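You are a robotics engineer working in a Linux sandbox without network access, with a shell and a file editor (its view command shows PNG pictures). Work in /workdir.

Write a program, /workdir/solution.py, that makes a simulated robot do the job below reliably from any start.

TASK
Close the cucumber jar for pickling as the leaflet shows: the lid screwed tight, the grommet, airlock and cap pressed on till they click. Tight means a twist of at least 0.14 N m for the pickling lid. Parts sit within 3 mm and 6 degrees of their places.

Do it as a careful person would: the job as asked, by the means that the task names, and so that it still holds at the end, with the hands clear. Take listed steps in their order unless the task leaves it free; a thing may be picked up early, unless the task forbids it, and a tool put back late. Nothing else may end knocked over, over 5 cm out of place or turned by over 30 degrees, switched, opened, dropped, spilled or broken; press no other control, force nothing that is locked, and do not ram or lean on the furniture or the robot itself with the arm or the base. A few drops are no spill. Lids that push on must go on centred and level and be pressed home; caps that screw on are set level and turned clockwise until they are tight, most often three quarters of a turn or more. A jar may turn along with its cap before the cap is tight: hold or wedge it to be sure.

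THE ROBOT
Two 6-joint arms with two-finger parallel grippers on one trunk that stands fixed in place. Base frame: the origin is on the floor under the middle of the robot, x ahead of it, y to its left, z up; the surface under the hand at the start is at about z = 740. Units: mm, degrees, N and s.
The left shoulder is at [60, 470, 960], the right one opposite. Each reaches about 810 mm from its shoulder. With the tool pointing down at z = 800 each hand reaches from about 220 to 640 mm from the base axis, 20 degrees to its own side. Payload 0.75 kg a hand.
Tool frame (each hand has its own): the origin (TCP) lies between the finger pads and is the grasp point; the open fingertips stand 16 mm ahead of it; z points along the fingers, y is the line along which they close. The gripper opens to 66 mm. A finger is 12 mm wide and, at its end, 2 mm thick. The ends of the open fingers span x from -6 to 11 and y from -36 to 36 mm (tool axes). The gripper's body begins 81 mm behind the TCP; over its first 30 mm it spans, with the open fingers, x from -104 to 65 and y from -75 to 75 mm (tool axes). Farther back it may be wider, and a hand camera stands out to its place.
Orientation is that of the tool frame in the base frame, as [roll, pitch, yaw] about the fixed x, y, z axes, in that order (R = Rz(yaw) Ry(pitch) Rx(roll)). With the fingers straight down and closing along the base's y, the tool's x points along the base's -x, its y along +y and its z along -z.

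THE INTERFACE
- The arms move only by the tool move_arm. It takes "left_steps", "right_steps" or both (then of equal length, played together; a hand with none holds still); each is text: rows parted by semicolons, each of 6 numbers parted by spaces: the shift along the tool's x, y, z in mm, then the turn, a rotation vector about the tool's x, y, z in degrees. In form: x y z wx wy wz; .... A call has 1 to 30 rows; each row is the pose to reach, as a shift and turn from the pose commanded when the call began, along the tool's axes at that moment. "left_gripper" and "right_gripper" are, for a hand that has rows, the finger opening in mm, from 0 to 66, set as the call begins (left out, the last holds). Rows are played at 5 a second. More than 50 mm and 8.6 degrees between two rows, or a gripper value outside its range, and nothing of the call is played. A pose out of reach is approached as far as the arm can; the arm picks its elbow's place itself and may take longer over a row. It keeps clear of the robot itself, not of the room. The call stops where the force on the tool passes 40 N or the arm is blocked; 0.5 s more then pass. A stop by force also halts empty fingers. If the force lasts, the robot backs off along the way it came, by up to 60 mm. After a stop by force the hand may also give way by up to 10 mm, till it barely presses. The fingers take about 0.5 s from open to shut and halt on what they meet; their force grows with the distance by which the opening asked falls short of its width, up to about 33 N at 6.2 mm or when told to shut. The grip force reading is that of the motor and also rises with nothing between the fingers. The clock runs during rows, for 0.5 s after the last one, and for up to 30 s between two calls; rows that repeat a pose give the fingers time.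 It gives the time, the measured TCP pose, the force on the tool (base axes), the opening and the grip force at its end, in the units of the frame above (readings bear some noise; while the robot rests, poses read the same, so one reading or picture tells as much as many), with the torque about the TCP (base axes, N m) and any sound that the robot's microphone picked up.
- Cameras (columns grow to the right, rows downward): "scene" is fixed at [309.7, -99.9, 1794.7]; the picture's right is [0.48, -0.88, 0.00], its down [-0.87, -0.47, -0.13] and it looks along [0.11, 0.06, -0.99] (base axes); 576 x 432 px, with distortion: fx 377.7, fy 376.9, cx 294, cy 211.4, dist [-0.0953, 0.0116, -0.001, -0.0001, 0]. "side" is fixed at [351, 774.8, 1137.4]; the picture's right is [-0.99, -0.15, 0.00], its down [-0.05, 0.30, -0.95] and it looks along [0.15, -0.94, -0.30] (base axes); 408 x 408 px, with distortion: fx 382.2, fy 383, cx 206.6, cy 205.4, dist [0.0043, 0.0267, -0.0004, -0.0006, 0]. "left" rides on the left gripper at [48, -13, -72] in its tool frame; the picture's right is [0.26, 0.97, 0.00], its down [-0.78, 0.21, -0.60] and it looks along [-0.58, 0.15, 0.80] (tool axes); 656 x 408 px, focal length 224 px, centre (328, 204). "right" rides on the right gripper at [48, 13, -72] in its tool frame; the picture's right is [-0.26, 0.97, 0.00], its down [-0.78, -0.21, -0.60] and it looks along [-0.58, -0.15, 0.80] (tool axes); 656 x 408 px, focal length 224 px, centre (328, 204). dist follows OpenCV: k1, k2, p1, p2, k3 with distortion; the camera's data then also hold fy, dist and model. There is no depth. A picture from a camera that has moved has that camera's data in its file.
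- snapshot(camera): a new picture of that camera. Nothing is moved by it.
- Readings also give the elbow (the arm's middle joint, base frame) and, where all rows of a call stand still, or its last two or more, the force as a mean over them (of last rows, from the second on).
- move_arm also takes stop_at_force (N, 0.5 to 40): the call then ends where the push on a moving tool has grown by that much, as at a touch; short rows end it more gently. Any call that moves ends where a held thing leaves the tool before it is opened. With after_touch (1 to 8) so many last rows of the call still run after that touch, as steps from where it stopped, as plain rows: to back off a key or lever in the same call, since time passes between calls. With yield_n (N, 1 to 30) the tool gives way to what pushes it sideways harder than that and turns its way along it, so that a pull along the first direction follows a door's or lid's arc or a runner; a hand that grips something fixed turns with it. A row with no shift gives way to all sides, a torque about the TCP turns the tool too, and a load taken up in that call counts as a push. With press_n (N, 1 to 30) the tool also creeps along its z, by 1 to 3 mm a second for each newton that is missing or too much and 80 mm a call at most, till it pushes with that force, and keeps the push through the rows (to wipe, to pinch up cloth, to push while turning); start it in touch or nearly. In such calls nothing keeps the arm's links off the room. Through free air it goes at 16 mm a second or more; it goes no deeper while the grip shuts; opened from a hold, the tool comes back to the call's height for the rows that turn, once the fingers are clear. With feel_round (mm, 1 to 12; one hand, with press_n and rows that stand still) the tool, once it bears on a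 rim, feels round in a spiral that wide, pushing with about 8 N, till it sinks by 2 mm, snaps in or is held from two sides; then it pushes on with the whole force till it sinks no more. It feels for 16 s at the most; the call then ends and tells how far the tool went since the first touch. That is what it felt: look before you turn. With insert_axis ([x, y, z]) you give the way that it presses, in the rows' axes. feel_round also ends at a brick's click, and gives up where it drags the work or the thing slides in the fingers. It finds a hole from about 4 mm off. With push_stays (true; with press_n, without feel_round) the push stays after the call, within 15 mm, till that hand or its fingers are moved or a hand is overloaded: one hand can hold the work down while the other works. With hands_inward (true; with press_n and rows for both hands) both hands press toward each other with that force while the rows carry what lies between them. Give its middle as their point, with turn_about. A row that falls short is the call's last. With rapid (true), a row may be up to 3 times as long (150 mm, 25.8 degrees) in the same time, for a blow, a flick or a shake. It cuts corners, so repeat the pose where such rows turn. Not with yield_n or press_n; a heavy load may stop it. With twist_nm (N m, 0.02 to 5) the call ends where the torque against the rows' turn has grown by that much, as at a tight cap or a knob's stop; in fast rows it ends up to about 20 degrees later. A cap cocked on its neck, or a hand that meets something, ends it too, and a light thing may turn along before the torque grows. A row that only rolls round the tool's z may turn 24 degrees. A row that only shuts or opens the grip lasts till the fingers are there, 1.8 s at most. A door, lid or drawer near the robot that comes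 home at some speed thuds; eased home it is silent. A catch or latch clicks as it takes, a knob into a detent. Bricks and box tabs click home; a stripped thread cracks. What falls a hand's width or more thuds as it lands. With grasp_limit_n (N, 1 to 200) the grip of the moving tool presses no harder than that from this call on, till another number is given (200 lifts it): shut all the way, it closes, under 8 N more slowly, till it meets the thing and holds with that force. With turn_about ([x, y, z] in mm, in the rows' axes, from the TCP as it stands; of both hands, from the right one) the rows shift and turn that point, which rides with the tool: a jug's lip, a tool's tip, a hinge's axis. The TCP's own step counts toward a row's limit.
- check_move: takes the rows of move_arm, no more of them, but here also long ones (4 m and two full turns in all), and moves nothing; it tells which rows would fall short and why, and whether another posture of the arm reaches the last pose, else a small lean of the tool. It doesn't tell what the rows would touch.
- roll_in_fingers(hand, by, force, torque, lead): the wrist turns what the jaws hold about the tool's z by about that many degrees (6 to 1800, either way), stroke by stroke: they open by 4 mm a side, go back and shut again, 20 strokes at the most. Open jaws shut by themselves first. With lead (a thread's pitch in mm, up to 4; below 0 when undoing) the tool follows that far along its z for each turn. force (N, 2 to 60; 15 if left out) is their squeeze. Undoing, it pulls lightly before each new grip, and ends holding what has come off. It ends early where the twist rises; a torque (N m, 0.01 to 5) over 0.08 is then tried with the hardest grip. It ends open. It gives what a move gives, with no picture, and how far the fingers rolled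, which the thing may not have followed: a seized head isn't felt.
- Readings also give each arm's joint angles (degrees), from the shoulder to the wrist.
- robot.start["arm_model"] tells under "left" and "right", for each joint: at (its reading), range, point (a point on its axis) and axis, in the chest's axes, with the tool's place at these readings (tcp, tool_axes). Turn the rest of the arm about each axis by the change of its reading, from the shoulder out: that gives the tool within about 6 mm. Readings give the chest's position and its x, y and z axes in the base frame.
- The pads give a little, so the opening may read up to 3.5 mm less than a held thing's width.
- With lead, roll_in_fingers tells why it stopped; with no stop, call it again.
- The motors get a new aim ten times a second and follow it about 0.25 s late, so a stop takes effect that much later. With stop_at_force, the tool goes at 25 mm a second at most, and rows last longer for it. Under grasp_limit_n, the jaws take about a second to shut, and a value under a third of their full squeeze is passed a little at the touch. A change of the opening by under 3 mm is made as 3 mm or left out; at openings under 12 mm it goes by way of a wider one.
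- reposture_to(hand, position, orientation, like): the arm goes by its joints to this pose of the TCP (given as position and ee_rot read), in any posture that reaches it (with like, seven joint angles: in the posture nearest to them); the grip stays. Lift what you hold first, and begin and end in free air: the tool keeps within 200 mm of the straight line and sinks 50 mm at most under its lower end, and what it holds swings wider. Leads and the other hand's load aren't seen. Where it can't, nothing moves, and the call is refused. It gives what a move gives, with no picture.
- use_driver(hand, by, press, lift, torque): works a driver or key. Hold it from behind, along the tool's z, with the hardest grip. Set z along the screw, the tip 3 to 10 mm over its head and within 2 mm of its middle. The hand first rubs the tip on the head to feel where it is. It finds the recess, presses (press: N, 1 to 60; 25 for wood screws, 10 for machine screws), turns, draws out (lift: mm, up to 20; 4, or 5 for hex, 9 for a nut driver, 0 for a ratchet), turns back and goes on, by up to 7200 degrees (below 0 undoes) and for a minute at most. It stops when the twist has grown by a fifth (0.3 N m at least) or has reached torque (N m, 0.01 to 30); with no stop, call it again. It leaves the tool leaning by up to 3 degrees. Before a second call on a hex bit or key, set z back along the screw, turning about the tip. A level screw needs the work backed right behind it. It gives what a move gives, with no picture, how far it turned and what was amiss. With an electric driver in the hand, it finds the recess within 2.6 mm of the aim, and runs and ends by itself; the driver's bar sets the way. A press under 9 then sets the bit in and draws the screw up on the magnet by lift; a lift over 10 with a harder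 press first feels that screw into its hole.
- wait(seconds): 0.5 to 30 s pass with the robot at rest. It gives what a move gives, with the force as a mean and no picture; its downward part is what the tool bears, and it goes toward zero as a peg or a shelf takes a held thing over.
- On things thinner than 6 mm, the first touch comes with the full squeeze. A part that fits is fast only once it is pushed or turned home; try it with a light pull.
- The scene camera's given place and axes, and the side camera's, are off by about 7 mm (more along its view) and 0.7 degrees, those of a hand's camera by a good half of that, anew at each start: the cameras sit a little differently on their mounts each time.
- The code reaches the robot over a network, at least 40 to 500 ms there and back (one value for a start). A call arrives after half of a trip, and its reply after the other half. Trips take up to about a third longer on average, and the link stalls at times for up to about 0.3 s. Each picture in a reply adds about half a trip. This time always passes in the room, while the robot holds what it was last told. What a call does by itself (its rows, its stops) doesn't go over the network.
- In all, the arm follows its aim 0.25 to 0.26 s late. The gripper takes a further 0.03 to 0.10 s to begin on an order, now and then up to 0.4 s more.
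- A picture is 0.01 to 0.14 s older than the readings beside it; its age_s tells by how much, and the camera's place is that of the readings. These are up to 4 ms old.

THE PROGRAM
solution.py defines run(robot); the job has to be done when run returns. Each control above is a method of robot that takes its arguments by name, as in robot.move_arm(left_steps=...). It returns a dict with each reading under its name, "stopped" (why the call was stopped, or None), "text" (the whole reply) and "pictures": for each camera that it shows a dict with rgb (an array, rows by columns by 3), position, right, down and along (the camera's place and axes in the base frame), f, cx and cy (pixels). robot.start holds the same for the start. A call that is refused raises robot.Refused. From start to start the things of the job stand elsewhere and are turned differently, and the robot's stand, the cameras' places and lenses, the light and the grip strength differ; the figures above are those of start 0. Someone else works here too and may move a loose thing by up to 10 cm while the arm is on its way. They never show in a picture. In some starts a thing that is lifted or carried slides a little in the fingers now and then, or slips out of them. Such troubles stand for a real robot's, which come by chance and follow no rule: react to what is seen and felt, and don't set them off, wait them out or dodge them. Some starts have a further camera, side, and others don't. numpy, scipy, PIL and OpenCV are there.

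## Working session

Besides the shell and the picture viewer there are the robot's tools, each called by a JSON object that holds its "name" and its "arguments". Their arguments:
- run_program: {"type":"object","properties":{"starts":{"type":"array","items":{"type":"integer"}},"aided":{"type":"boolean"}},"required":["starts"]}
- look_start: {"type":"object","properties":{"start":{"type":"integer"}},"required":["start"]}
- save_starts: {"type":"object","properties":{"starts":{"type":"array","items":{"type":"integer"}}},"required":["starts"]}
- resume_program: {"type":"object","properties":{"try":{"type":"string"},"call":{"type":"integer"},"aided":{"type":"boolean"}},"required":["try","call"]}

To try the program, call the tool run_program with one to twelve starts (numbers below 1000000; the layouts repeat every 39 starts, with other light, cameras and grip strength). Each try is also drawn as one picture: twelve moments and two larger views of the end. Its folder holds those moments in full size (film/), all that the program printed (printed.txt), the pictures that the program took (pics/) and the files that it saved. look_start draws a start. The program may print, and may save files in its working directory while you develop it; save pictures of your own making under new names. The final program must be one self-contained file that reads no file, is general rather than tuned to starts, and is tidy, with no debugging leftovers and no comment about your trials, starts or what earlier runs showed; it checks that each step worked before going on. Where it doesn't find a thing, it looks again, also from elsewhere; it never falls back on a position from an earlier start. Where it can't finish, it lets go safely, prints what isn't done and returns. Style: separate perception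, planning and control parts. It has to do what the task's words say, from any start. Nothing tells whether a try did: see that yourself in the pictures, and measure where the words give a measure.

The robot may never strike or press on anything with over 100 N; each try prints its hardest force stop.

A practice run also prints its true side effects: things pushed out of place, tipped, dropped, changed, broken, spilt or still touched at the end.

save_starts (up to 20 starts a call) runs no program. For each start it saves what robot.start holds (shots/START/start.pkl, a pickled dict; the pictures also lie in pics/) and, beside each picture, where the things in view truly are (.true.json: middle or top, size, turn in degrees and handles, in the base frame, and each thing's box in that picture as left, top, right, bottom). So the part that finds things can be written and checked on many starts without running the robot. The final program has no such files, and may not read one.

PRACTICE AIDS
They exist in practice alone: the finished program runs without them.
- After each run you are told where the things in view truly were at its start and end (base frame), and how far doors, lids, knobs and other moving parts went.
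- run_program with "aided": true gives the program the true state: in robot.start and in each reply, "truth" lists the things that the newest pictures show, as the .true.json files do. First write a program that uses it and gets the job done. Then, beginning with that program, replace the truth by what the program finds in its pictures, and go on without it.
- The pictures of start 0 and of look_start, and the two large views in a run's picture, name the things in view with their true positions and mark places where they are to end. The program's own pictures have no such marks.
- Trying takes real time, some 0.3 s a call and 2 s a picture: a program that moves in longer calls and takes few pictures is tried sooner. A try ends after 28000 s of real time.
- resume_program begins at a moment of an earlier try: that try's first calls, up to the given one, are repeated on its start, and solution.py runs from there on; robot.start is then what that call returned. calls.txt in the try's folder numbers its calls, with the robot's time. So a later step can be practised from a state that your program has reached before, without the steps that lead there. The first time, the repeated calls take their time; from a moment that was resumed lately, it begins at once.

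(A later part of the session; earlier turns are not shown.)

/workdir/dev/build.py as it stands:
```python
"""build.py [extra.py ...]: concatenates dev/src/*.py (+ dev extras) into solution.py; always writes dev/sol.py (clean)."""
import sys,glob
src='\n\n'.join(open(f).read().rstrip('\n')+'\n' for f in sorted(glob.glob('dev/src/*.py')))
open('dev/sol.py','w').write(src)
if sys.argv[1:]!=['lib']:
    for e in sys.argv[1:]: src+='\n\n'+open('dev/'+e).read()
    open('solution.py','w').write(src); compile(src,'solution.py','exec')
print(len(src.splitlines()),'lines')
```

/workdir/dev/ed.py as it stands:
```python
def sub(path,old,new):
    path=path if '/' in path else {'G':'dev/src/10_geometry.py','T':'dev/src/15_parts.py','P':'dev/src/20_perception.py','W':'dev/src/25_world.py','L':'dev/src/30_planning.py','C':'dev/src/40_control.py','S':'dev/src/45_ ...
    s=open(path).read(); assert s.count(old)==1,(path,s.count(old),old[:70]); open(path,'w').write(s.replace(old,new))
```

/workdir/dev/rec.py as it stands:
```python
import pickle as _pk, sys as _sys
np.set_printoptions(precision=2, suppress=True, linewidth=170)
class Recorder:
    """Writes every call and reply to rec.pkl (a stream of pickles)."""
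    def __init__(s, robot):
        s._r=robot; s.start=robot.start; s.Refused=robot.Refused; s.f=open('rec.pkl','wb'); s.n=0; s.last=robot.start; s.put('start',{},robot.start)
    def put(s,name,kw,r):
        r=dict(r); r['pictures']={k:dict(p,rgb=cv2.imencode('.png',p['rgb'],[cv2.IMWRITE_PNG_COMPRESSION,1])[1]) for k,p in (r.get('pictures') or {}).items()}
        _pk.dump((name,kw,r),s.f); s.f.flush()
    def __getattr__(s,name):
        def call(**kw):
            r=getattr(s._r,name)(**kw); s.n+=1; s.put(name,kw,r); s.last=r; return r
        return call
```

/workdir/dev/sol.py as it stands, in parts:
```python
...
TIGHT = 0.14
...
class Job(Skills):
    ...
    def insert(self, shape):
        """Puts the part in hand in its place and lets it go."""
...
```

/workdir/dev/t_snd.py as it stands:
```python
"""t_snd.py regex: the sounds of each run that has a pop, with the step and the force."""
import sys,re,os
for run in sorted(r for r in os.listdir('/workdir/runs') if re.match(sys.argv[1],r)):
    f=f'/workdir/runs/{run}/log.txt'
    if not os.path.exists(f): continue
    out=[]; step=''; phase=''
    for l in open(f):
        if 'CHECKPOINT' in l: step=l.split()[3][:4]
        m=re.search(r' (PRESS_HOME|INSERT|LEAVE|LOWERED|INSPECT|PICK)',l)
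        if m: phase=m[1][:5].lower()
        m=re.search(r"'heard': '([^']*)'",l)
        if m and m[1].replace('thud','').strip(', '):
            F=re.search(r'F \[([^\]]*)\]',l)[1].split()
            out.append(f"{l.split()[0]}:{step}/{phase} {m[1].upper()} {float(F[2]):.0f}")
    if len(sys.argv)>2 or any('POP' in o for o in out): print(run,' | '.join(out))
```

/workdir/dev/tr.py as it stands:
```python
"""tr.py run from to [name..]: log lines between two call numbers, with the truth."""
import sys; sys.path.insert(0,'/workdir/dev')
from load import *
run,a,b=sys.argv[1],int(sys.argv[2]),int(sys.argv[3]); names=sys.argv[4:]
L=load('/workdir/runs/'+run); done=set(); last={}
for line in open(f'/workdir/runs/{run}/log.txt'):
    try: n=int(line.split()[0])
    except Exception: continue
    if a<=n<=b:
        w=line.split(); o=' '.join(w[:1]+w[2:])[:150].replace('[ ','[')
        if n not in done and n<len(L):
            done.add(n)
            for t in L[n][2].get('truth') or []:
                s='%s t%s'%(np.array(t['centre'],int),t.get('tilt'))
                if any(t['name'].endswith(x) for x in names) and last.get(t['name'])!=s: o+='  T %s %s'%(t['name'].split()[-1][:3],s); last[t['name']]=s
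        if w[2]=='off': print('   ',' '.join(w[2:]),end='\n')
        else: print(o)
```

```bash
cd /workdir && python3 dev/tr.py 049_start89 0 120 grommet | grep -v "  off " | sed "s/ tz [-0-9.]*//" | cut -c1-150 | head -110
```

```text
0 BACK_OFF  T gro [402 123 935] t49
1 mv r 3 p [396.4 121.1 957.8] F [0.3 0.8 1. ] g 12.5 3.6  T gro [402 125 935] t52
2 mv r 3 p [396.9 122.9 1016. ] F [-4.1 -7.1 -1.3] g 12.5 3.7  T gro [403 126 994] t52
2 FIND_JAR
3 mv r 20 p [300.7 -537.1 1105.2] F [2.9 -0.5 1. ] g 12.5 3.7  T gro [ 294 -539 1085] t56
4 mv l 14 p [413.9 111.2 1003.1] F [-5. 6.4 -2.1] g 65.9 0.1  T gro [ 293 -539 1085] t56
5 fit p5 lid 0.89/1.00/1.00 d [0.4 -0.1 0.2] 0.0 deg foot [401.5 121.4 890.7]
5 PUT_ASIDE
5 SET_DOWN
6 mv l 14 p [299.9 539.3 1107.7] F [3.3 0.8 2. ] g 65.9 0.0  T gro [ 293 -539 1084] t56
7 mv r 19 p [491.2 34.6 826.6] F [-3.4 -4. 0.8] g 12.2 2.3  T gro [495  40 804] t56
8 mv r 3 p [490.9 34.8 784.7] F [-2. -1.8 1.5] g 12.2 2.7  T gro [495  40 762] t56
9 mv r 3 p [491.9 35.4 775. ] F [0.1 -0.3 2.2] g 12.2 2.4  T gro [496  41 752] t57
10 mv r 2 p [491.2 35.7 773.7] F [-2.8 -1.9 2.6] g 12.2 2.3  T gro [495  41 751] t57
11 mv r 2 p [491. 35.9 773.5] F [-2.4 -3. 4.5] g 12.2 2.8  T gro [495  41 751] t56
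12 mv r 2 p [491.1 36.6 773.3] F [-2. -1.1 5.7] g 12.2 2.9  T gro [495  42 751] t55
13 mv r 3 p [491.7 36. 773.7] F [-3.8 -3.6 0.6] g 12.2 2.8  T gro [496  41 751] t55
14 mv r 2 p [491.6 36.8 774.4] F [-3.2 -2.9 0.9] g 38.1 0.0  T gro [497  44 750] t56
15 mv r 3 p [493.9 34.6 817.6] F [2.1 2.1 -3.1] g 38.1 0.1
15 FIND
16 mv r 6 p [485.2 30.6 905.3] F [-5.9 -6.2 -1.2] g 65.9 0.1
17 SWEEP
17 fit p17 grommet 1.00/1.00/1.00 d [-0.4 0.5 -0.4] 5.4 deg foot [488.9 46.3 746. ]
18 mv r 4 p [485. 35.3 858.3] F [5.4 6.2 -1.3] g 65.9 0.2
20 mv r 3 p [462.5 35.5 852.9] F [4.6 4.6 -1.8] g 65.9 0.1
21 IDENT grommet 2 ('lean 57 head -22', array([495.6, 44.1, 749.5]))
21 CHECKPOINT grommet call 21
21 PICK grommet right tilt -72 head 205 cost 35.1 [495.6 44.1 749.5]
22 mv r 15 p [495.8 15.7 819.9] F [-2.5 -1.8 0.3] g 39.0 0.0
23 fit p23 grommet 0.93/1.00/1.00 d [-0.4 -0.5 -1. ] 1.6 deg foot [488.8 46.2 744. ]
23 fit p23 grommet 0.93/1.00/1.00 d [0.1 -0.5 -0.2] 0.1 deg foot [488.9 45.7 743.8]
24 mv r 3 p [497. 40.1 822.7] F [-4.5 -5.6 0.8] g 39.0 0.0
25 mv r 3 p [497.1 41.3 768.1] F [-2.3 -3.7 1.5] g 39.0 0.0
26 fit p26 grommet 0.87/1.00/1.00 d [-0.1 -0.6 0.3] 0.6 deg foot [488.8 45.1 744.1]
27 mv r 2 p [496.1 43.6 764.7] F [-2.8 -3.8 4.6] g 39.0 0.1
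28 mv r 2 p [496.2 44. 764.5] F [1.6 1.8 8.1] g 39.0 0.1
29 mv r 2 p [496.2 43.8 764.5] F [-0.6 -2. 6. ] g 38.7 0.1
30 mv r 2 p [496.3 43.8 764.4] F [-1.5 -2.2 7.2] g 38.4 0.1
31 mv r 2 p [496.2 43.7 764.3] F [0.4 0.3 6.4] g 38.1 0.1
32 mv r 9 p [495.6 38.5 761.1] F [-2.6 -4.3 10.5] g 21.1 4.4  T gro [497  40 750] t57
32 HELD [-1.6 -0. 1.7] [0.95 0. -0.33]
33 mv r 4 p [495.1 40.9 809.8] F [3. 4. -1.2] g 21.1 4.5  T gro [496  43 799] t57
34 INSERT  T gro [496  44 801] t57
35 mv r 12 p [314.5 96.1 963.1] F [0.1 -1.3 1. ] g 21.1 4.4  T gro [324  96 956] t13
36 fit p36 lid 0.77/0.82/1.00 d [-1.3 0.4 -0.1] 0.0 deg foot [400.2 121.8 890.6]
37 mv r 7 p [391. 119.5 960.9] F [-2.1 -6.3 0.5] g 21.1 4.0  T gro [401 120 955] t2
38 mv r 2 p [391.6 121.6 946.7] F [-0.3 1. 1.5] g 25.3 5.4  T gro [402 122 941] t2
39 fit p39 grommet 0.80/0.72/1.00 d [-0.9 -0.1 -0.5] 0.4 deg foot [400.7 122. 930.5]  T gro [402 122 940] t2
39 fit p39 grommet 0.81/0.71/1.00 d [-0.7 -0. -0.6] 0.6 deg foot [400.8 122. 930.4]
39 fit p39 grommet 0.83/0.71/1.00 d [-0.8 -0.1 -0.5] 0.5 deg foot [400.7 122. 930.5]
39 SLID [-0.7 -0.2 -0.6] 0.4 deg
40 mv r 2 p [391. 121.7 944.4] F [-0.2 0.5 1.2] g 25.6 4.0  T gro [402 122 939] t2
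41 mv r 2 p [390.4 120.8 939.8] F [1.1 1.2 2.5] g 25.6 3.6  T gro [401 122 934] t2
42 mv r 2 p [391.3 120.7 934.6] F [-0.2 -3.6 0.2] g 25.6 3.8  T gro [402 122 930] t0
42 LOWERED True
42 LEAVE
43 mv r 2 p [391.1 120.7 934.1] F [-0.7 -2.9 1.2] g 37.8 0.1  T gro [402 122 929] t0
44 mv r 3 p [391.1 121.7 969.2] F [-0.1 0.3 -1.9] g 37.8 0.1
44 INSPECT
45 mv r 2 p [391.4 121.3 970.5] F [-1.7 -4.1 0.4] g 49.6 0.0
46 fit p46 lid 0.84/0.73/0.82 d [0.6 -0.6 0.4] 0.0 deg foot [400.8 121.2 891. ]
46 fit p46 grommet 0.99/1.00/1.00 d [0. -0. -1.3] 2.0 deg foot [400.9 121.2 919.2]
46 PRESS_HOME
47 mv r 26 p [297.7 -537.7 1106.7] F [2.5 -0.6 1.1] g 49.6 0.1
48 mv l 13 p [404.2 119.6 984.9] F [-3.1 2.7 -1.3] g 65.9 0.0
49 fit p49 lid 0.87/0.81/1.00 d [0.1 1. -0.2] 0.0 deg foot [400.9 122.3 890.8]
50 mv l 2 p [405.4 119. 984. ] F [-1.2 2.9 -1.5] g 15.4 0.0
51 mv l 3 p [406.5 117.5 965.7] F [0.5 -0.1 1. ] g 15.4 0.1
52 mv l 2 p [405.7 118.3 960.5] F [0.6 -0.2 1. ] g 15.4 0.1
53 mv l 2 p [406.6 118.1 957.8] F [-0.4 -0.5 1.5] g 15.4 0.0
54 mv l 2 p [406.5 118.1 954.3] F [0.5 -0.4 1.3] g 15.4 0.0
55 mv l 2 p [406.5 117.8 953.5] F [0.2 1. 6.6] g 15.4 0.0  T gro [403 121 929] t0
56 mv l 4 p [406.5 118. 953.3] F [0.3 0.1 13.1] g 15.4 0.1  T gro [402 122 929] t1
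57 mv l 4 p [406.6 118.1 953.2] F [1. -0.3 16.3] g 15.4 0.1  T gro [403 122 929] t1
58 mv l 4 p [406.8 118.5 952.3] F [0. -0.8 18.8] g 15.4 0.0 {'heard': 'snap'}  T gro [402 122 928] t0
59 mv l 3 p [406.6 118.4 952.5] F [3.2 -1.1 4.9] g 15.4 0.2  T gro [403 122 928] t0
60 mv l 3 p [406.7 117.1 986.9] F [0.2 -0.2 -1.7] g 15.4 0.1  T gro [402 122 928] t0
60 INSPECT
61 mv l 2 p [407.2 116.6 987.8] F [2.3 -2.7 1.5] g 50.2 0.0
62 fit p62 lid 0.88/0.85/1.00 d [0.2 -0.1 0. ] 0.0 deg foot [401.1 122.2 890.8]
62 fit p62 grommet 0.96/1.00/1.00 d [0.3 -0.2 -2.5] 0.7 deg foot [401.4 122. 918. ]
```

```bash
cd /workdir && python3 dev/build.py rec.py dbg.py | tail -1
```

```text
2478 lines
```

{"name": "run_program", "arguments": {"starts": [92,93,94,95,96,97,98,99], "aided": true}}

```text
start 92: the program ran to its end; ended at 589 s after 310 calls; force stops 0; side effects: none; picture: runs/050_start92/film.png
truly, at the start (base frame, mm): cucumber jar middle [338.0, 18.0, 822.0], turned -159.0 degrees; pickle press middle [257.0, 306.0, 759.0], turned 105.0 degrees; pickling weight middle [538.0, 87.0, 757.0], turned 120.0 degrees; airlock float middle [464.0, -90.0, 761.0], turned 36.0 degrees; pickling lid middle [386.0, 167.0, 758.0], turned -178.0 degrees; grommet middle [522.0, -199.0, 748.0], turned 174.0 degrees; airlock middle [372.0, -121.0, 757.0], turned -173.0 degrees; airlock cap middle [247.0, -285.0, 746.0], turned 47.0 degrees; airlock block middle [450.0, -200.0, 754.0], turned -90.0 degrees
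truly, at the end (base frame, mm): cucumber jar middle [338.0, 18.0, 822.0], turned -165.0 degrees; pickle press middle [338.0, 17.0, 881.0], turned 77.0 degrees; pickling weight middle [337.0, 18.0, 883.0], turned 93.0 degrees; airlock float middle [338.0, 18.0, 971.0], turned 56.0 degrees; pickling lid middle [338.0, 18.0, 909.0], turned 57.0 degrees; grommet middle [338.0, 18.0, 928.0], turned 36.0 degrees; airlock middle [338.0, 18.0, 962.0], turned 169.0 degrees; airlock cap middle [338.0, 18.0, 1007.0], turned -78.0 degrees
press: in place
weight: in place
lid: tight, with a twist of 0.70 N m read at the wrist
lid: in place
grommet: in place
airlock: in place
float: in place
cap: in place

start 93: the program ran to its end; ended at 484 s after 303 calls; force stops 0; side effects: none; picture: runs/050_start93/film.png
truly, at the start (base frame, mm): cucumber jar middle [346.0, -51.0, 822.0], turned 145.0 degrees; pickle press middle [511.0, 351.0, 759.0], turned -81.0 degrees; pickling weight middle [371.0, 366.0, 757.0], turned -134.0 degrees; airlock float middle [473.0, -62.0, 761.0], turned -148.0 degrees; pickling lid middle [563.0, 122.0, 758.0], turned -151.0 degrees; grommet middle [369.0, 76.0, 748.0], turned -37.0 degrees; airlock middle [562.0, -361.0, 757.0], turned -12.0 degrees; airlock cap middle [357.0, -378.0, 746.0], turned -23.0 degrees; airlock block middle [500.0, -150.0, 754.0], turned -90.0 degrees
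truly, at the end (base frame, mm): cucumber jar middle [346.0, -52.0, 822.0], turned 145.0 degrees; pickle press middle [345.0, -51.0, 881.0], turned -121.0 degrees; pickling weight middle [346.0, -51.0, 883.0], turned -125.0 degrees; airlock float middle [346.0, -52.0, 972.0], turned -125.0 degrees; pickling lid middle [346.0, -52.0, 909.0], turned 86.0 degrees; grommet middle [346.0, -52.0, 928.0], turned -39.0 degrees; airlock middle [346.0, -52.0, 963.0], turned 160.0 degrees; airlock cap middle [346.0, -52.0, 1007.0], turned 12.0 degrees
press: in place
weight: in place
lid: tight, with a twist of 0.25 N m read at the wrist
lid: in place
grommet: in place
airlock: in place
float: in place
cap: in place

start 94: the program ran to its end; ended at 608 s after 326 calls; force stops 0; side effects: none; picture: runs/050_start94/film.png
truly, at the start (base frame, mm): cucumber jar middle [238.0, -20.0, 822.0], turned 137.0 degrees; pickle press middle [307.0, -182.0, 759.0], turned 17.0 degrees; pickling weight middle [377.0, 169.0, 757.0], turned 86.0 degrees; airlock float middle [513.0, -253.0, 761.0], turned -60.0 degrees; pickling lid middle [494.0, -98.0, 758.0], turned -114.0 degrees; grommet middle [203.0, -198.0, 748.0], turned 81.0 degrees; airlock middle [340.0, -434.0, 757.0], turned -130.0 degrees; airlock cap middle [366.0, -334.0, 746.0], turned 67.0 degrees; airlock block middle [400.0, -250.0, 754.0], turned -90.0 degrees; pickling leaflet middle [696.0, -96.0, 873.0], turned -89.0 degrees
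truly, at the end (base frame, mm): cucumber jar middle [238.0, -21.0, 823.0], turned 132.0 degrees; pickle press middle [240.0, -21.0, 881.0], turned 33.0 degrees; pickling weight middle [239.0, -21.0, 883.0], turned 57.0 degrees; airlock float middle [238.0, -20.0, 971.0], turned -13.0 degrees; pickling lid middle [238.0, -21.0, 909.0], turned 167.0 degrees; grommet middle [238.0, -21.0, 928.0], turned -33.0 degrees; airlock middle [238.0, -21.0, 962.0], turned -89.0 degrees; airlock cap middle [238.0, -21.0, 1007.0], turned 91.0 degrees
press: in place
weight: in place
lid: tight, with a twist of 0.37 N m read at the wrist
lid: in place
grommet: in place
airlock: in place
float: in place
cap: in place

start 95: the program ran to its end; ended at 443 s after 311 calls; force stops 0; side effects: none; picture: runs/050_start95/film.png
truly, at the start (base frame, mm): cucumber jar middle [360.0, -140.0, 822.0], turned 70.0 degrees; pickle press middle [322.0, -275.0, 759.0], turned -79.0 degrees; pickling weight middle [385.0, 85.0, 757.0], turned 113.0 degrees; airlock float middle [544.0, -178.0, 761.0], turned 108.0 degrees; pickling lid middle [505.0, -75.0, 758.0], turned 42.0 degrees; grommet middle [574.0, -412.0, 748.0], turned 140.0 degrees; airlock middle [476.0, -267.0, 757.0], turned -118.0 degrees; airlock cap middle [291.0, -386.0, 746.0], turned -120.0 degrees; airlock block middle [450.0, -350.0, 754.0], turned -90.0 degrees; pickling leaflet middle [723.0, -202.0, 873.0], turned -88.0 degrees
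truly, at the end (base frame, mm): cucumber jar middle [360.0, -142.0, 823.0], turned 68.0 degrees; pickle press middle [361.0, -141.0, 881.0], turned -62.0 degrees; pickling weight middle [361.0, -142.0, 883.0], turned 76.0 degrees; airlock float middle [360.0, -141.0, 971.0], turned 122.0 degrees; pickling lid middle [360.0, -142.0, 909.0], turned -59.0 degrees; grommet middle [360.0, -142.0, 928.0], turned -147.0 degrees; airlock middle [360.0, -142.0, 962.0], turned 1.0 degrees; airlock cap middle [360.0, -142.0, 1007.0], turned -90.0 degrees; pinwheel middle [300.0, 706.0, 755.0], turned 11.0 degrees; pinwheel middle [380.0, 706.0, 755.0], turned -100.0 degrees; airlock block middle [450.0, -350.0, 754.0], turned -90.0 degrees; pinwheel middle [460.0, 706.0, 755.0], turned 8.0 degrees; baking sheet middle [380.0, 745.0, 744.0], turned -90.0 degrees; pinwheel middle [300.0, 784.0, 755.0], turned -45.0 degrees; pinwheel middle [380.0, 784.0, 755.0], turned 94.0 degrees
press: in place
weight: the weight is not between the fingers
weight: in place
lid: tight, with a twist of 0.50 N m read at the wrist
lid: in place
grommet: in place
airlock: in place
float: in place
cap: in place

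start 96: the program ran to its end; ended at 513 s after 359 calls; force stops 0; side effects: none; picture: runs/050_start96/film.png
truly, at the start (base frame, mm): cucumber jar middle [335.0, -132.0, 822.0], turned 168.0 degrees; pickle press middle [335.0, 268.0, 759.0], turned 107.0 degrees; pickling weight middle [292.0, 129.0, 757.0], turned 132.0 degrees; airlock float middle [298.0, -251.0, 761.0], turned -55.0 degrees; pickling lid middle [406.0, 111.0, 758.0], turned -84.0 degrees; grommet middle [300.0, 36.0, 748.0], turned -20.0 degrees; airlock middle [425.0, -392.0, 757.0], turned -123.0 degrees; airlock cap middle [417.0, -481.0, 746.0], turned -2.0 degrees; airlock block middle [400.0, -250.0, 754.0], turned -90.0 degrees; pickling leaflet middle [621.0, -46.0, 873.0], turned -91.0 degrees
truly, at the end (base frame, mm): cucumber jar middle [337.0, -133.0, 823.0], turned 167.0 degrees; pickle press middle [338.0, -132.0, 881.0], turned 90.0 degrees; pickling weight middle [338.0, -133.0, 883.0], turned 114.0 degrees; airlock float middle [337.0, -133.0, 971.0], turned -25.0 degrees; pickling lid middle [337.0, -133.0, 909.0], turned 180.0 degrees; grommet middle [337.0, -133.0, 928.0], turned 57.0 degrees; airlock middle [337.0, -133.0, 962.0], turned -113.0 degrees; airlock cap middle [337.0, -133.0, 1007.0], turned 48.0 degrees; pinwheel middle [330.0, 806.0, 755.0], turned -100.0 degrees
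press: in place
weight: in place
lid: tight, with a twist of 0.58 N m read at the wrist
lid: in place
grommet: in place
airlock: in place
float: in place
cap: in place

start 97: the program ran to its end; ended at 540 s after 335 calls; force stops 0; side effects: none; picture: runs/050_start97/film.png
truly, at the start (base frame, mm): cucumber jar middle [487.0, -190.0, 822.0], turned -77.0 degrees; pickle press middle [293.0, 35.0, 759.0], turned -71.0 degrees; pickling weight middle [409.0, 194.0, 757.0], turned 151.0 degrees; airlock float middle [340.0, -487.0, 761.0], turned 114.0 degrees; pickling lid middle [429.0, 17.0, 758.0], turned -13.0 degrees; grommet middle [333.0, -195.0, 748.0], turned 48.0 degrees; airlock middle [285.0, -109.0, 757.0], turned -136.0 degrees; airlock cap middle [365.0, -403.0, 746.0], turned -126.0 degrees; airlock block middle [450.0, -350.0, 754.0], turned -90.0 degrees; pickling leaflet middle [696.0, -34.0, 873.0], turned -89.0 degrees
truly, at the end (base frame, mm): cucumber jar middle [486.0, -189.0, 823.0], turned -82.0 degrees; pickle press middle [485.0, -189.0, 881.0], turned -111.0 degrees; pickling weight middle [486.0, -189.0, 883.0], turned 90.0 degrees; airlock float middle [488.0, -189.0, 971.0], turned 151.0 degrees; pickling lid middle [486.0, -189.0, 909.0], turned -129.0 degrees; grommet middle [486.0, -189.0, 928.0], turned 75.0 degrees; airlock middle [486.0, -189.0, 962.0], turned -149.0 degrees; airlock cap middle [486.0, -189.0, 1007.0], turned -109.0 degrees; airlock block middle [450.0, -350.0, 754.0], turned -90.0 degrees
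press: in place
weight: in place
lid: tight, with a twist of 0.59 N m read at the wrist
lid: in place
grommet: in place
airlock: in place
float: in place
cap: in place

start 98: the program ran to its end; ended at 478 s after 334 calls; force stops 0; side effects: none; picture: runs/050_start98/film.png
truly, at the start (base frame, mm): cucumber jar middle [449.0, -92.0, 822.0], turned 1.0 degrees; pickle press middle [329.0, 14.0, 759.0], turned -90.0 degrees; pickling weight middle [342.0, 157.0, 757.0], turned -172.0 degrees; airlock float middle [369.0, -307.0, 761.0], turned -23.0 degrees; pickling lid middle [471.0, 41.0, 758.0], turned -109.0 degrees; grommet middle [261.0, -311.0, 748.0], turned -17.0 degrees; airlock middle [334.0, -177.0, 757.0], turned -173.0 degrees; airlock cap middle [501.0, -282.0, 746.0], turned -6.0 degrees; airlock block middle [450.0, -200.0, 754.0], turned -90.0 degrees; pickling leaflet middle [685.0, -103.0, 873.0], turned -87.0 degrees
truly, at the end (base frame, mm): cucumber jar middle [449.0, -92.0, 822.0], turned -1.0 degrees; pickle press middle [450.0, -91.0, 881.0], turned -102.0 degrees; pickling weight middle [449.0, -92.0, 883.0], turned 166.0 degrees; airlock float middle [450.0, -92.0, 971.0], turned -43.0 degrees; pickling lid middle [449.0, -92.0, 909.0], turned 119.0 degrees; grommet middle [449.0, -93.0, 928.0], turned -100.0 degrees; airlock middle [449.0, -93.0, 962.0], turned -133.0 degrees; airlock cap middle [449.0, -93.0, 1007.0], turned 9.0 degrees
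press: in place
weight: in place
lid: tight, with a twist of 0.71 N m read at the wrist
lid: in place
grommet: in place
airlock: in place
float: in place
cap: in place

start 99: the program ran to its end; ended at 566 s after 353 calls; force stops 0; side effects: none; picture: runs/050_start99/film.png
truly, at the start (base frame, mm): cucumber jar middle [541.0, 197.0, 822.0], turned 72.0 degrees; pickle press middle [359.0, 26.0, 759.0], turned 177.0 degrees; pickling weight middle [486.0, 343.0, 757.0], turned -126.0 degrees; airlock float middle [640.0, 42.0, 761.0], turned 99.0 degrees; pickling lid middle [510.0, 40.0, 758.0], turned -34.0 degrees; grommet middle [397.0, -92.0, 748.0], turned -48.0 degrees; airlock middle [417.0, -261.0, 757.0], turned 145.0 degrees; airlock cap middle [313.0, -179.0, 746.0], turned 117.0 degrees; airlock block middle [500.0, -150.0, 754.0], turned -90.0 degrees
truly, at the end (base frame, mm): cucumber jar middle [542.0, 197.0, 822.0], turned 73.0 degrees; pickle press middle [542.0, 197.0, 881.0], turned -157.0 degrees; pickling weight middle [541.0, 197.0, 883.0], turned -140.0 degrees; airlock float middle [541.0, 198.0, 971.0], turned 94.0 degrees; pickling lid middle [542.0, 197.0, 909.0], turned -130.0 degrees; grommet middle [542.0, 197.0, 928.0], turned 21.0 degrees; airlock middle [542.0, 197.0, 962.0], turned 167.0 degrees; airlock cap middle [542.0, 197.0, 1007.0], turned 170.0 degrees
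press: in place
weight: in place
lid: tight, with a twist of 0.50 N m read at the wrist
lid: in place
grommet: in place
airlock: the airlock is not where it was
airlock: in place
float: in place
cap: in place
```

```bash
cd /workdir && cat dev/t_twist.py | head -30; python3 dev/t_twist.py 050_start93 050_start94 048_start84 050_start92 | cut -c1-250; a=$(grep -m1 "SCREW" runs/050_start93/log.txt | awk '{print $1}'); b=$(grep -m1 "CHECKPOINT grommet" runs/050_start93/log.txt | awk '{print $1}'); python3 dev/tr.py 050_start93 $((b-22)) $b lid jar | grep -v "  off " | cut -c1-160
```

```text
"""t_twist.py run..: lid and jar turn at each twisting call."""
import sys; sys.path.insert(0,'/workdir/dev')
from load import *
for run in sys.argv[1:]:
    L=load('/workdir/runs/'+run); log=open(f'/workdir/runs/{run}/log.txt').read().splitlines()
    sw=[l.split() for l in log if ' swung ' in l]
    T={}; rel=None; tot=0; out=[]; ns={int(w[0]):w for w in sw}; last=max(ns)
    for n,x in enumerate(L[:last+6]):
        new={t['name']:t for t in x[2].get('truth') or []}; T.update(new)
        if n>=min(ns)-1 and 'pickling lid' in T:
            k='yaw'
            r=T['cucumber jar'][k]-T['pickling lid'][k]
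            if rel is not None: tot+=(r-rel+90)%360-90
            rel=r
            if n in ns or n==last+5: out.append('%s%.0f/j%.0f:%s'%('' if 'pickling lid' in new else '?',tot,T['cucumber jar'][k],ns[n][-1] if n in ns else 'end'))
    print(run[4:],' '.join(out[-7:]))
start93 147/j145:0.07 295/j145:0.07 444/j145:-0.17 454/j145:0.27 457/j145:0.25 457/j145:end
start94 148/j137:0.04 296/j137:0.12 444/j137:0.13 451/j136:-0.2 461/j136:0.29 465/j132:0.37 465/j132:end
start84 148/j-152:0.04 295/j-152:0.09 430/j-152:-0.14 440/j-152:0.25 450/j-152:0.33 450/j-152:end
start92 147/j-159:0.06 294/j-159:0.06 441/j-159:0.13 455/j-160:-0.28 464/j-160:0.37 464/j-165:0.7 464/j-165:end
143 mv r 2 p [351.2 -57.6 929.4] F [1. 1.2 -0.2] tz 0.01 g 55.3 0.1  T jar [346 -51 822] t0  T lid [346 -51 912] t0
144 mv r 21 p [348.3 -56.6 947.3] F [3.5 5. 1.1] tz -0.07 g 55.3 0.0
145 fit p145 lid 0.77/0.92/1.00 d [-0.1 0.1 -0.1] 0.0 deg foot [349.1 -49.7 891.9]
146 mv r 2 p [347.6 -56.4 937.6] F [2.8 3.5 0.8] tz -0.06 g 55.3 0.2
147 mv r 2 p [345.6 -56.3 930.3] F [3.7 3. 0.4] tz -0.04 g 55.3 0.0
148 mv r 4 p [345.7 -56.2 930.5] F [3. 3.9 0. ] tz 0.05 g 39.8 30.9  T jar [346 -51 823] t0  T lid [345 -51 912] t0
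149 mv r 21 p [351.6 -58.4 927.8] F [-0.3 0.2 0.9] tz -0.17 g 39.6 30.6 {'twist_nm': 0.14} {'stopped': 'stopped in row 21 (right hand): the torque gre  T lid [3
149 swung 147.0 -0.17
150 mv r 5 p [351.4 -59.2 927.4] F [0.6 1.2 17.9] tz 0.27 g 39.6 30.1  T jar [346 -51 822] t0  T lid [346 -51 909] t0
150 swung 157.0 0.27
151 mv r 3 p [351.1 -59.2 927.4] F [-0.6 -1.9 0.3] tz -0.14 g 39.4 30.5  T jar [346 -51 823] t0
152 mv r 2 p [351.7 -59.7 927.6] F [-0.2 -0.2 -0.2] tz -0.09 g 54.5 0.1  T jar [346 -51 822] t0
153 mv r 22 p [348.1 -57. 943. ] F [3. 4.6 0. ] tz -0.04 g 54.5 0.1
154 fit p154 lid 0.77/0.91/1.00 d [-0. -0.4 0. ] 0.0 deg foot [349.1 -50.1 889.3]
155 mv r 2 p [347.9 -57.2 934.6] F [2.6 4.9 0.2] tz 0.05 g 54.5 0.0
156 mv r 2 p [345.1 -56. 927.7] F [3.4 4.2 -0.3] tz 0.01 g 54.5 0.0
157 mv r 2 p [345.9 -56.1 926.6] F [3. 3.9 -0.2] tz -0.01 g 54.5 0.0
158 mv r 2 p [346.4 -56.4 928.2] F [4.2 4.7 0.2] tz -0.03 g 54.5 0.1
159 mv r 4 p [346.3 -56.4 928.4] F [0.6 1.3 -1.4] tz -0.05 g 40.3 31.1  T jar [346 -51 823] t0
160 mv r 5 p [347.3 -56.7 926.7] F [-0.5 -2.2 15.6] tz 0.25 g 39.2 30.9  T jar [346 -52 822] t0  T lid [346 -52 909] t0
160 swung 10.0 0.25
161 mv r 3 p [347.1 -56.5 926.6] F [0.4 1.9 2.5] tz 0.03 g 39.2 30.8
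162 mv r 2 p [347.4 -56.4 926.6] F [1.2 1.7 0.7] tz 0.02 g 55.3 0.0
163 mv r 3 p [346.9 -56.2 950. ] F [0.9 0.9 -2.2] tz -0.01 g 55.3 0.0
163 INSPECT
164 mv r 3 p [346.2 -56.8 974.9] F [-0.6 -1.2 -2.1] tz -0.01 g 50.2 0.1
165 fit p165 lid 0.97/0.96/1.00 d [0.1 -0.1 0.4] 0.7 deg foot [349.2 -50.3 889.5]
165 CHECKPOINT grommet call 165
165 PICK grommet left tilt 12 head 305 cost 0.7 [373. 77.6 748.2]
```

```bash
cd /workdir && python3 - <<'EOF'
import sys; sys.path.insert(0,'dev')
from ed import sub
sub('J',"    return twists[-1] > TIGHT + 0.3 or min(twists[-2:]) > TIGHT + 0.1\n",
"    return any(min(twists[-count:]) > TIGHT + spare for count, spare in TWIST_MARGINS)\n")
sub('J',"ATTEMPTS = 6\n","TWIST_MARGINS = (1, 0.3), (2, 0.15), (3, 0.1)      # readings in a row, and their least excess\nATTEMPTS = 6\n")
EOF
python3 dev/build.py rec.py dbg.py | tail -1; python3 dev/t_snd.py '0(48|50)_' | cut -c1-200; grep -c "TROUBLE" runs/0{48,50}_*/log.txt | tr '\n' ' '
```

```text
2479 lines
048_start85 346:grom/press SNAP 21 | 381:airl/lower SNAP 26 | 464:cap/press SNAP, POP 24 | 465:cap/press SNAP 24
050_start93 197:grom/press SNAP 16 | 228:airl/lower SNAP 16 | 297:cap/press SNAP 16 | 298:cap/press POP 0 | 299:cap/press SNAP -3
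050_start98 217:grom/press SNAP 13 | 249:airl/lower SNAP 21 | 328:cap/press SNAP 20 | 329:cap/press POP 2 | 330:cap/press SNAP -2
runs/048_start84/log.txt:0 runs/048_start85/log.txt:3 runs/048_start86/log.txt:0 runs/048_start87/log.txt:0 runs/048_start88/log.txt:0 runs/048_start89/log.txt:8 runs/048_start90/log.txt:0 runs/048_start91/log.txt:4 runs/050_start92/log.txt:0 runs/050_start93/log.txt:0 runs/050_start94/log.txt:0 runs/050_start95/log.txt:1 runs/050_start96/log.txt:0 runs/050_start97/log.txt:0 runs/050_start98/log.txt:0 runs/050_start99/log.txt:1 
```

{"name": "run_program", "arguments": {"starts": [100,101,102,103,104,105,106,107], "aided": true}}

```text
start 100: the program ran to its end; ended at 679 s after 406 calls; force stops 0; side effects: none; picture: runs/051_start100/film.png
truly, at the start (base frame, mm): cucumber jar middle [354.0, -207.0, 822.0], turned -27.0 degrees; pickle press middle [344.0, 181.0, 759.0], turned 47.0 degrees; pickling weight middle [355.0, 339.0, 757.0], turned 164.0 degrees; airlock float middle [592.0, -202.0, 761.0], turned 136.0 degrees; pickling lid middle [483.0, -15.0, 758.0], turned 180.0 degrees; grommet middle [503.0, -337.0, 748.0], turned 90.0 degrees; airlock middle [433.0, -110.0, 757.0], turned -76.0 degrees; airlock cap middle [580.0, 12.0, 746.0], turned 60.0 degrees; airlock block middle [500.0, -200.0, 754.0], turned -90.0 degrees
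truly, at the end (base frame, mm): cucumber jar middle [356.0, -208.0, 822.0], turned -27.0 degrees; pickle press middle [356.0, -208.0, 881.0], turned 12.0 degrees; pickling weight middle [356.0, -208.0, 883.0], turned 109.0 degrees; airlock float middle [357.0, -206.0, 971.0], turned 153.0 degrees; pickling lid middle [356.0, -208.0, 909.0], turned 94.0 degrees; grommet middle [356.0, -208.0, 928.0], turned 117.0 degrees; airlock middle [356.0, -208.0, 962.0], turned 131.0 degrees; airlock cap middle [356.0, -208.0, 1007.0], turned 66.0 degrees
press: in place
weight: in place
lid: tight, with a twist of 0.45 N m read at the wrist
lid: in place
grommet: in place
airlock: in place
float: in place
cap: in place

start 101: the program ran to its end; ended at 503 s after 323 calls; force stops 0; side effects: none; picture: runs/051_start101/film.png
truly, at the start (base frame, mm): cucumber jar middle [300.0, -27.0, 822.0], turned -4.0 degrees; pickle press middle [222.0, 167.0, 759.0], turned -172.0 degrees; pickling weight middle [326.0, 304.0, 757.0], turned -130.0 degrees; airlock float middle [260.0, -209.0, 761.0], turned 5.0 degrees; pickling lid middle [392.0, 118.0, 758.0], turned -173.0 degrees; grommet middle [301.0, -241.0, 748.0], turned -3.0 degrees; airlock middle [433.0, -76.0, 757.0], turned -102.0 degrees; airlock cap middle [239.0, -286.0, 746.0], turned 87.0 degrees; airlock block middle [400.0, -200.0, 754.0], turned -90.0 degrees; pickling leaflet middle [658.0, -55.0, 873.0], turned -88.0 degrees
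truly, at the end (base frame, mm): cucumber jar middle [300.0, -26.0, 823.0], turned -7.0 degrees; pickle press middle [300.0, -27.0, 881.0], turned -75.0 degrees; pickling weight middle [301.0, -27.0, 883.0], turned 153.0 degrees; airlock float middle [301.0, -25.0, 971.0], turned 15.0 degrees; pickling lid middle [300.0, -26.0, 909.0], turned 79.0 degrees; grommet middle [300.0, -26.0, 928.0], turned 122.0 degrees; airlock middle [300.0, -26.0, 962.0], turned -16.0 degrees; airlock cap middle [300.0, -26.0, 1007.0], turned -173.0 degrees
press: in place
weight: the weight is not where it was
weight: in place
lid: tight, with a twist of 0.63 N m read at the wrist
lid: in place
grommet: in place
airlock: in place
float: in place
cap: in place

start 102: the program ran to its end; ended at 526 s after 305 calls; force stops 0; side effects: none; picture: runs/051_start102/film.png
truly, at the start (base frame, mm): cucumber jar middle [297.0, -120.0, 822.0], turned 33.0 degrees; pickle press middle [257.0, 149.0, 759.0], turned -63.0 degrees; pickling weight middle [304.0, 347.0, 757.0], turned 130.0 degrees; airlock float middle [492.0, -81.0, 761.0], turned 32.0 degrees; pickling lid middle [450.0, 66.0, 758.0], turned 18.0 degrees; grommet middle [274.0, 39.0, 748.0], turned -41.0 degrees; airlock middle [401.0, -416.0, 757.0], turned 47.0 degrees; airlock cap middle [484.0, -231.0, 746.0], turned 82.0 degrees; airlock block middle [400.0, -250.0, 754.0], turned -90.0 degrees; pickling leaflet middle [676.0, -101.0, 873.0], turned -92.0 degrees
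truly, at the end (base frame, mm): cucumber jar middle [298.0, -121.0, 822.0], turned 33.0 degrees; pickle press middle [297.0, -120.0, 881.0], turned -98.0 degrees; pickling weight middle [297.0, -121.0, 883.0], turned 172.0 degrees; airlock float middle [298.0, -119.0, 971.0], turned 47.0 degrees; pickling lid middle [298.0, -121.0, 909.0], turned -72.0 degrees; grommet middle [298.0, -121.0, 928.0], turned 14.0 degrees; airlock middle [298.0, -121.0, 962.0], turned -121.0 degrees; airlock cap middle [298.0, -121.0, 1007.0], turned 107.0 degrees; pinwheel middle [330.0, 806.0, 755.0], turned -100.0 degrees; pinwheel middle [250.0, 806.0, 755.0], turned 11.0 degrees
press: in place
weight: in place
lid: tight, with a twist of 0.31 N m read at the wrist
lid: in place
grommet: in place
airlock: in place
float: in place
cap: in place

start 103: the program ran to its end; ended at 644 s after 396 calls; force stops 0; side effects: none; picture: runs/051_start103/film.png
truly, at the start (base frame, mm): cucumber jar middle [512.0, 60.0, 822.0], turned 7.0 degrees; pickle press middle [383.0, 204.0, 759.0], turned -58.0 degrees; pickling weight middle [384.0, 22.0, 757.0], turned -177.0 degrees; airlock float middle [484.0, -139.0, 761.0], turned -131.0 degrees; pickling lid middle [550.0, 290.0, 758.0], turned -102.0 degrees; grommet middle [541.0, -46.0, 748.0], turned -152.0 degrees; airlock middle [598.0, -336.0, 757.0], turned -75.0 degrees; airlock cap middle [451.0, -312.0, 746.0], turned 32.0 degrees; airlock block middle [550.0, -200.0, 754.0], turned -90.0 degrees
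truly, at the end (base frame, mm): cucumber jar middle [515.0, 61.0, 823.0], turned 3.0 degrees; pickle press middle [516.0, 60.0, 881.0], turned -59.0 degrees; pickling weight middle [515.0, 61.0, 883.0], turned -171.0 degrees; airlock float middle [515.0, 61.0, 971.0], turned -26.0 degrees; pickling lid middle [515.0, 61.0, 909.0], turned 144.0 degrees; grommet middle [515.0, 61.0, 928.0], turned -94.0 degrees; airlock middle [515.0, 61.0, 962.0], turned 145.0 degrees; airlock cap middle [515.0, 61.0, 1007.0], turned -180.0 degrees
press: in place
weight: in place
lid: tight, with a twist of 0.45 N m read at the wrist
lid: in place
grommet: in place
airlock: in place
float: in place
cap: in place

start 104: the program ran to its end; ended at 540 s after 370 calls; force stops 0; side effects: none; picture: runs/051_start104/film.png
truly, at the start (base frame, mm): cucumber jar middle [338.0, 306.0, 822.0], turned -80.0 degrees; pickle press middle [373.0, 134.0, 759.0], turned -51.0 degrees; pickling weight middle [497.0, 345.0, 757.0], turned 53.0 degrees; airlock float middle [562.0, -247.0, 761.0], turned -145.0 degrees; pickling lid middle [518.0, 134.0, 758.0], turned -80.0 degrees; grommet middle [526.0, -103.0, 748.0], turned 114.0 degrees; airlock middle [471.0, -35.0, 757.0], turned 111.0 degrees; airlock cap middle [356.0, -91.0, 746.0], turned 2.0 degrees; airlock block middle [500.0, -200.0, 754.0], turned -90.0 degrees; pickling leaflet middle [738.0, -135.0, 873.0], turned -90.0 degrees
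truly, at the end (base frame, mm): cucumber jar middle [338.0, 306.0, 823.0], turned -80.0 degrees; pickle press middle [338.0, 307.0, 881.0], turned -36.0 degrees; pickling weight middle [338.0, 306.0, 883.0], turned -28.0 degrees; airlock float middle [337.0, 308.0, 971.0], turned -79.0 degrees; pickling lid middle [338.0, 306.0, 909.0], turned -165.0 degrees; grommet middle [338.0, 306.0, 928.0], turned -150.0 degrees; airlock middle [338.0, 306.0, 962.0], turned 36.0 degrees; airlock cap middle [338.0, 306.0, 1007.0], turned 35.0 degrees
press: in place
weight: the weight is not where it was
weight: there is no clear way for the arm
weight: in place
lid: tight, with a twist of 0.54 N m read at the wrist
lid: in place
grommet: in place
airlock: in place
float: in place
cap: in place

start 105: the program ran to its end; ended at 534 s after 343 calls; force stops 0; side effects: none; picture: runs/051_start105/film.png
truly, at the start (base frame, mm): cucumber jar middle [356.0, -168.0, 822.0], turned 152.0 degrees; pickle press middle [351.0, -29.0, 759.0], turned 81.0 degrees; pickling weight middle [406.0, 199.0, 757.0], turned -92.0 degrees; airlock float middle [462.0, -73.0, 761.0], turned -33.0 degrees; pickling lid middle [557.0, 70.0, 758.0], turned 98.0 degrees; grommet middle [516.0, -49.0, 748.0], turned -177.0 degrees; airlock middle [527.0, -319.0, 757.0], turned -10.0 degrees; airlock cap middle [397.0, -400.0, 746.0], turned 50.0 degrees; airlock block middle [560.0, -195.0, 754.0], turned -99.0 degrees
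truly, at the end (base frame, mm): cucumber jar middle [355.0, -169.0, 822.0], turned 146.0 degrees; pickle press middle [356.0, -168.0, 881.0], turned 66.0 degrees; pickling weight middle [356.0, -168.0, 883.0], turned -134.0 degrees; airlock float middle [355.0, -169.0, 971.0], turned 43.0 degrees; pickling lid middle [355.0, -169.0, 909.0], turned -56.0 degrees; grommet middle [355.0, -169.0, 928.0], turned 50.0 degrees; airlock middle [355.0, -169.0, 962.0], turned 179.0 degrees; airlock cap middle [355.0, -169.0, 1007.0], turned 84.0 degrees; pinwheel middle [350.0, 806.0, 755.0], turned 11.0 degrees
press: in place
weight: in place
lid: tight, with a twist of 0.62 N m read at the wrist
lid: in place
grommet: in place
airlock: in place
float: in place
cap: in place

start 106: the program ran to its end; ended at 537 s after 301 calls; force stops 0; side effects: none; picture: runs/051_start106/film.png
truly, at the start (base frame, mm): cucumber jar middle [319.0, 117.0, 822.0], turned -150.0 degrees; pickle press middle [524.0, 238.0, 759.0], turned -89.0 degrees; pickling weight middle [226.0, -82.0, 757.0], turned 151.0 degrees; airlock float middle [462.0, -257.0, 761.0], turned 9.0 degrees; pickling lid middle [360.0, 358.0, 758.0], turned -154.0 degrees; grommet middle [317.0, -206.0, 748.0], turned 33.0 degrees; airlock middle [455.0, 89.0, 757.0], turned -178.0 degrees; airlock cap middle [330.0, -90.0, 746.0], turned -21.0 degrees; airlock block middle [400.0, -200.0, 754.0], turned -90.0 degrees; pickling leaflet middle [652.0, -46.0, 873.0], turned -107.0 degrees
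truly, at the end (base frame, mm): cucumber jar middle [319.0, 117.0, 823.0], turned -152.0 degrees; pickle press middle [320.0, 118.0, 881.0], turned -115.0 degrees; pickling weight middle [319.0, 119.0, 883.0], turned -105.0 degrees; airlock float middle [319.0, 115.0, 971.0], turned 135.0 degrees; pickling lid middle [319.0, 117.0, 909.0], turned 85.0 degrees; grommet middle [319.0, 117.0, 928.0], turned -46.0 degrees; airlock middle [319.0, 117.0, 962.0], turned -109.0 degrees; airlock cap middle [319.0, 117.0, 1007.0], turned -11.0 degrees
press: in place
weight: in place
lid: tight, with a twist of 0.74 N m read at the wrist
lid: in place
grommet: in place
airlock: in place
float: in place
cap: in place

start 107: the program ran to its end; ended at 542 s after 353 calls; force stops 0; side effects: none; picture: runs/051_start107/film.png
truly, at the start (base frame, mm): cucumber jar middle [459.0, -72.0, 822.0], turned -9.0 degrees; pickle press middle [481.0, 51.0, 759.0], turned -52.0 degrees; pickling weight middle [585.0, -101.0, 757.0], turned -8.0 degrees; airlock float middle [437.0, -171.0, 761.0], turned -31.0 degrees; pickling lid middle [574.0, 270.0, 758.0], turned 168.0 degrees; grommet middle [579.0, -326.0, 748.0], turned -168.0 degrees; airlock middle [567.0, -185.0, 757.0], turned -105.0 degrees; airlock cap middle [416.0, -251.0, 746.0], turned -142.0 degrees; airlock block middle [550.0, -250.0, 754.0], turned -90.0 degrees
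truly, at the end (base frame, mm): cucumber jar middle [458.0, -73.0, 822.0], turned -17.0 degrees; pickle press middle [460.0, -72.0, 881.0], turned -92.0 degrees; pickling weight middle [459.0, -71.0, 883.0], turned -45.0 degrees; airlock float middle [459.0, -74.0, 971.0], turned -14.0 degrees; pickling lid middle [458.0, -73.0, 909.0], turned 51.0 degrees; grommet middle [458.0, -73.0, 928.0], turned -159.0 degrees; airlock middle [458.0, -73.0, 962.0], turned 127.0 degrees; airlock cap middle [458.0, -73.0, 1007.0], turned -161.0 degrees
press: in place
weight: in place
lid: tight, with a twist of 0.64 N m read at the wrist
lid: in place
grommet: in place
airlock: in place
float: in place
cap: in place
```

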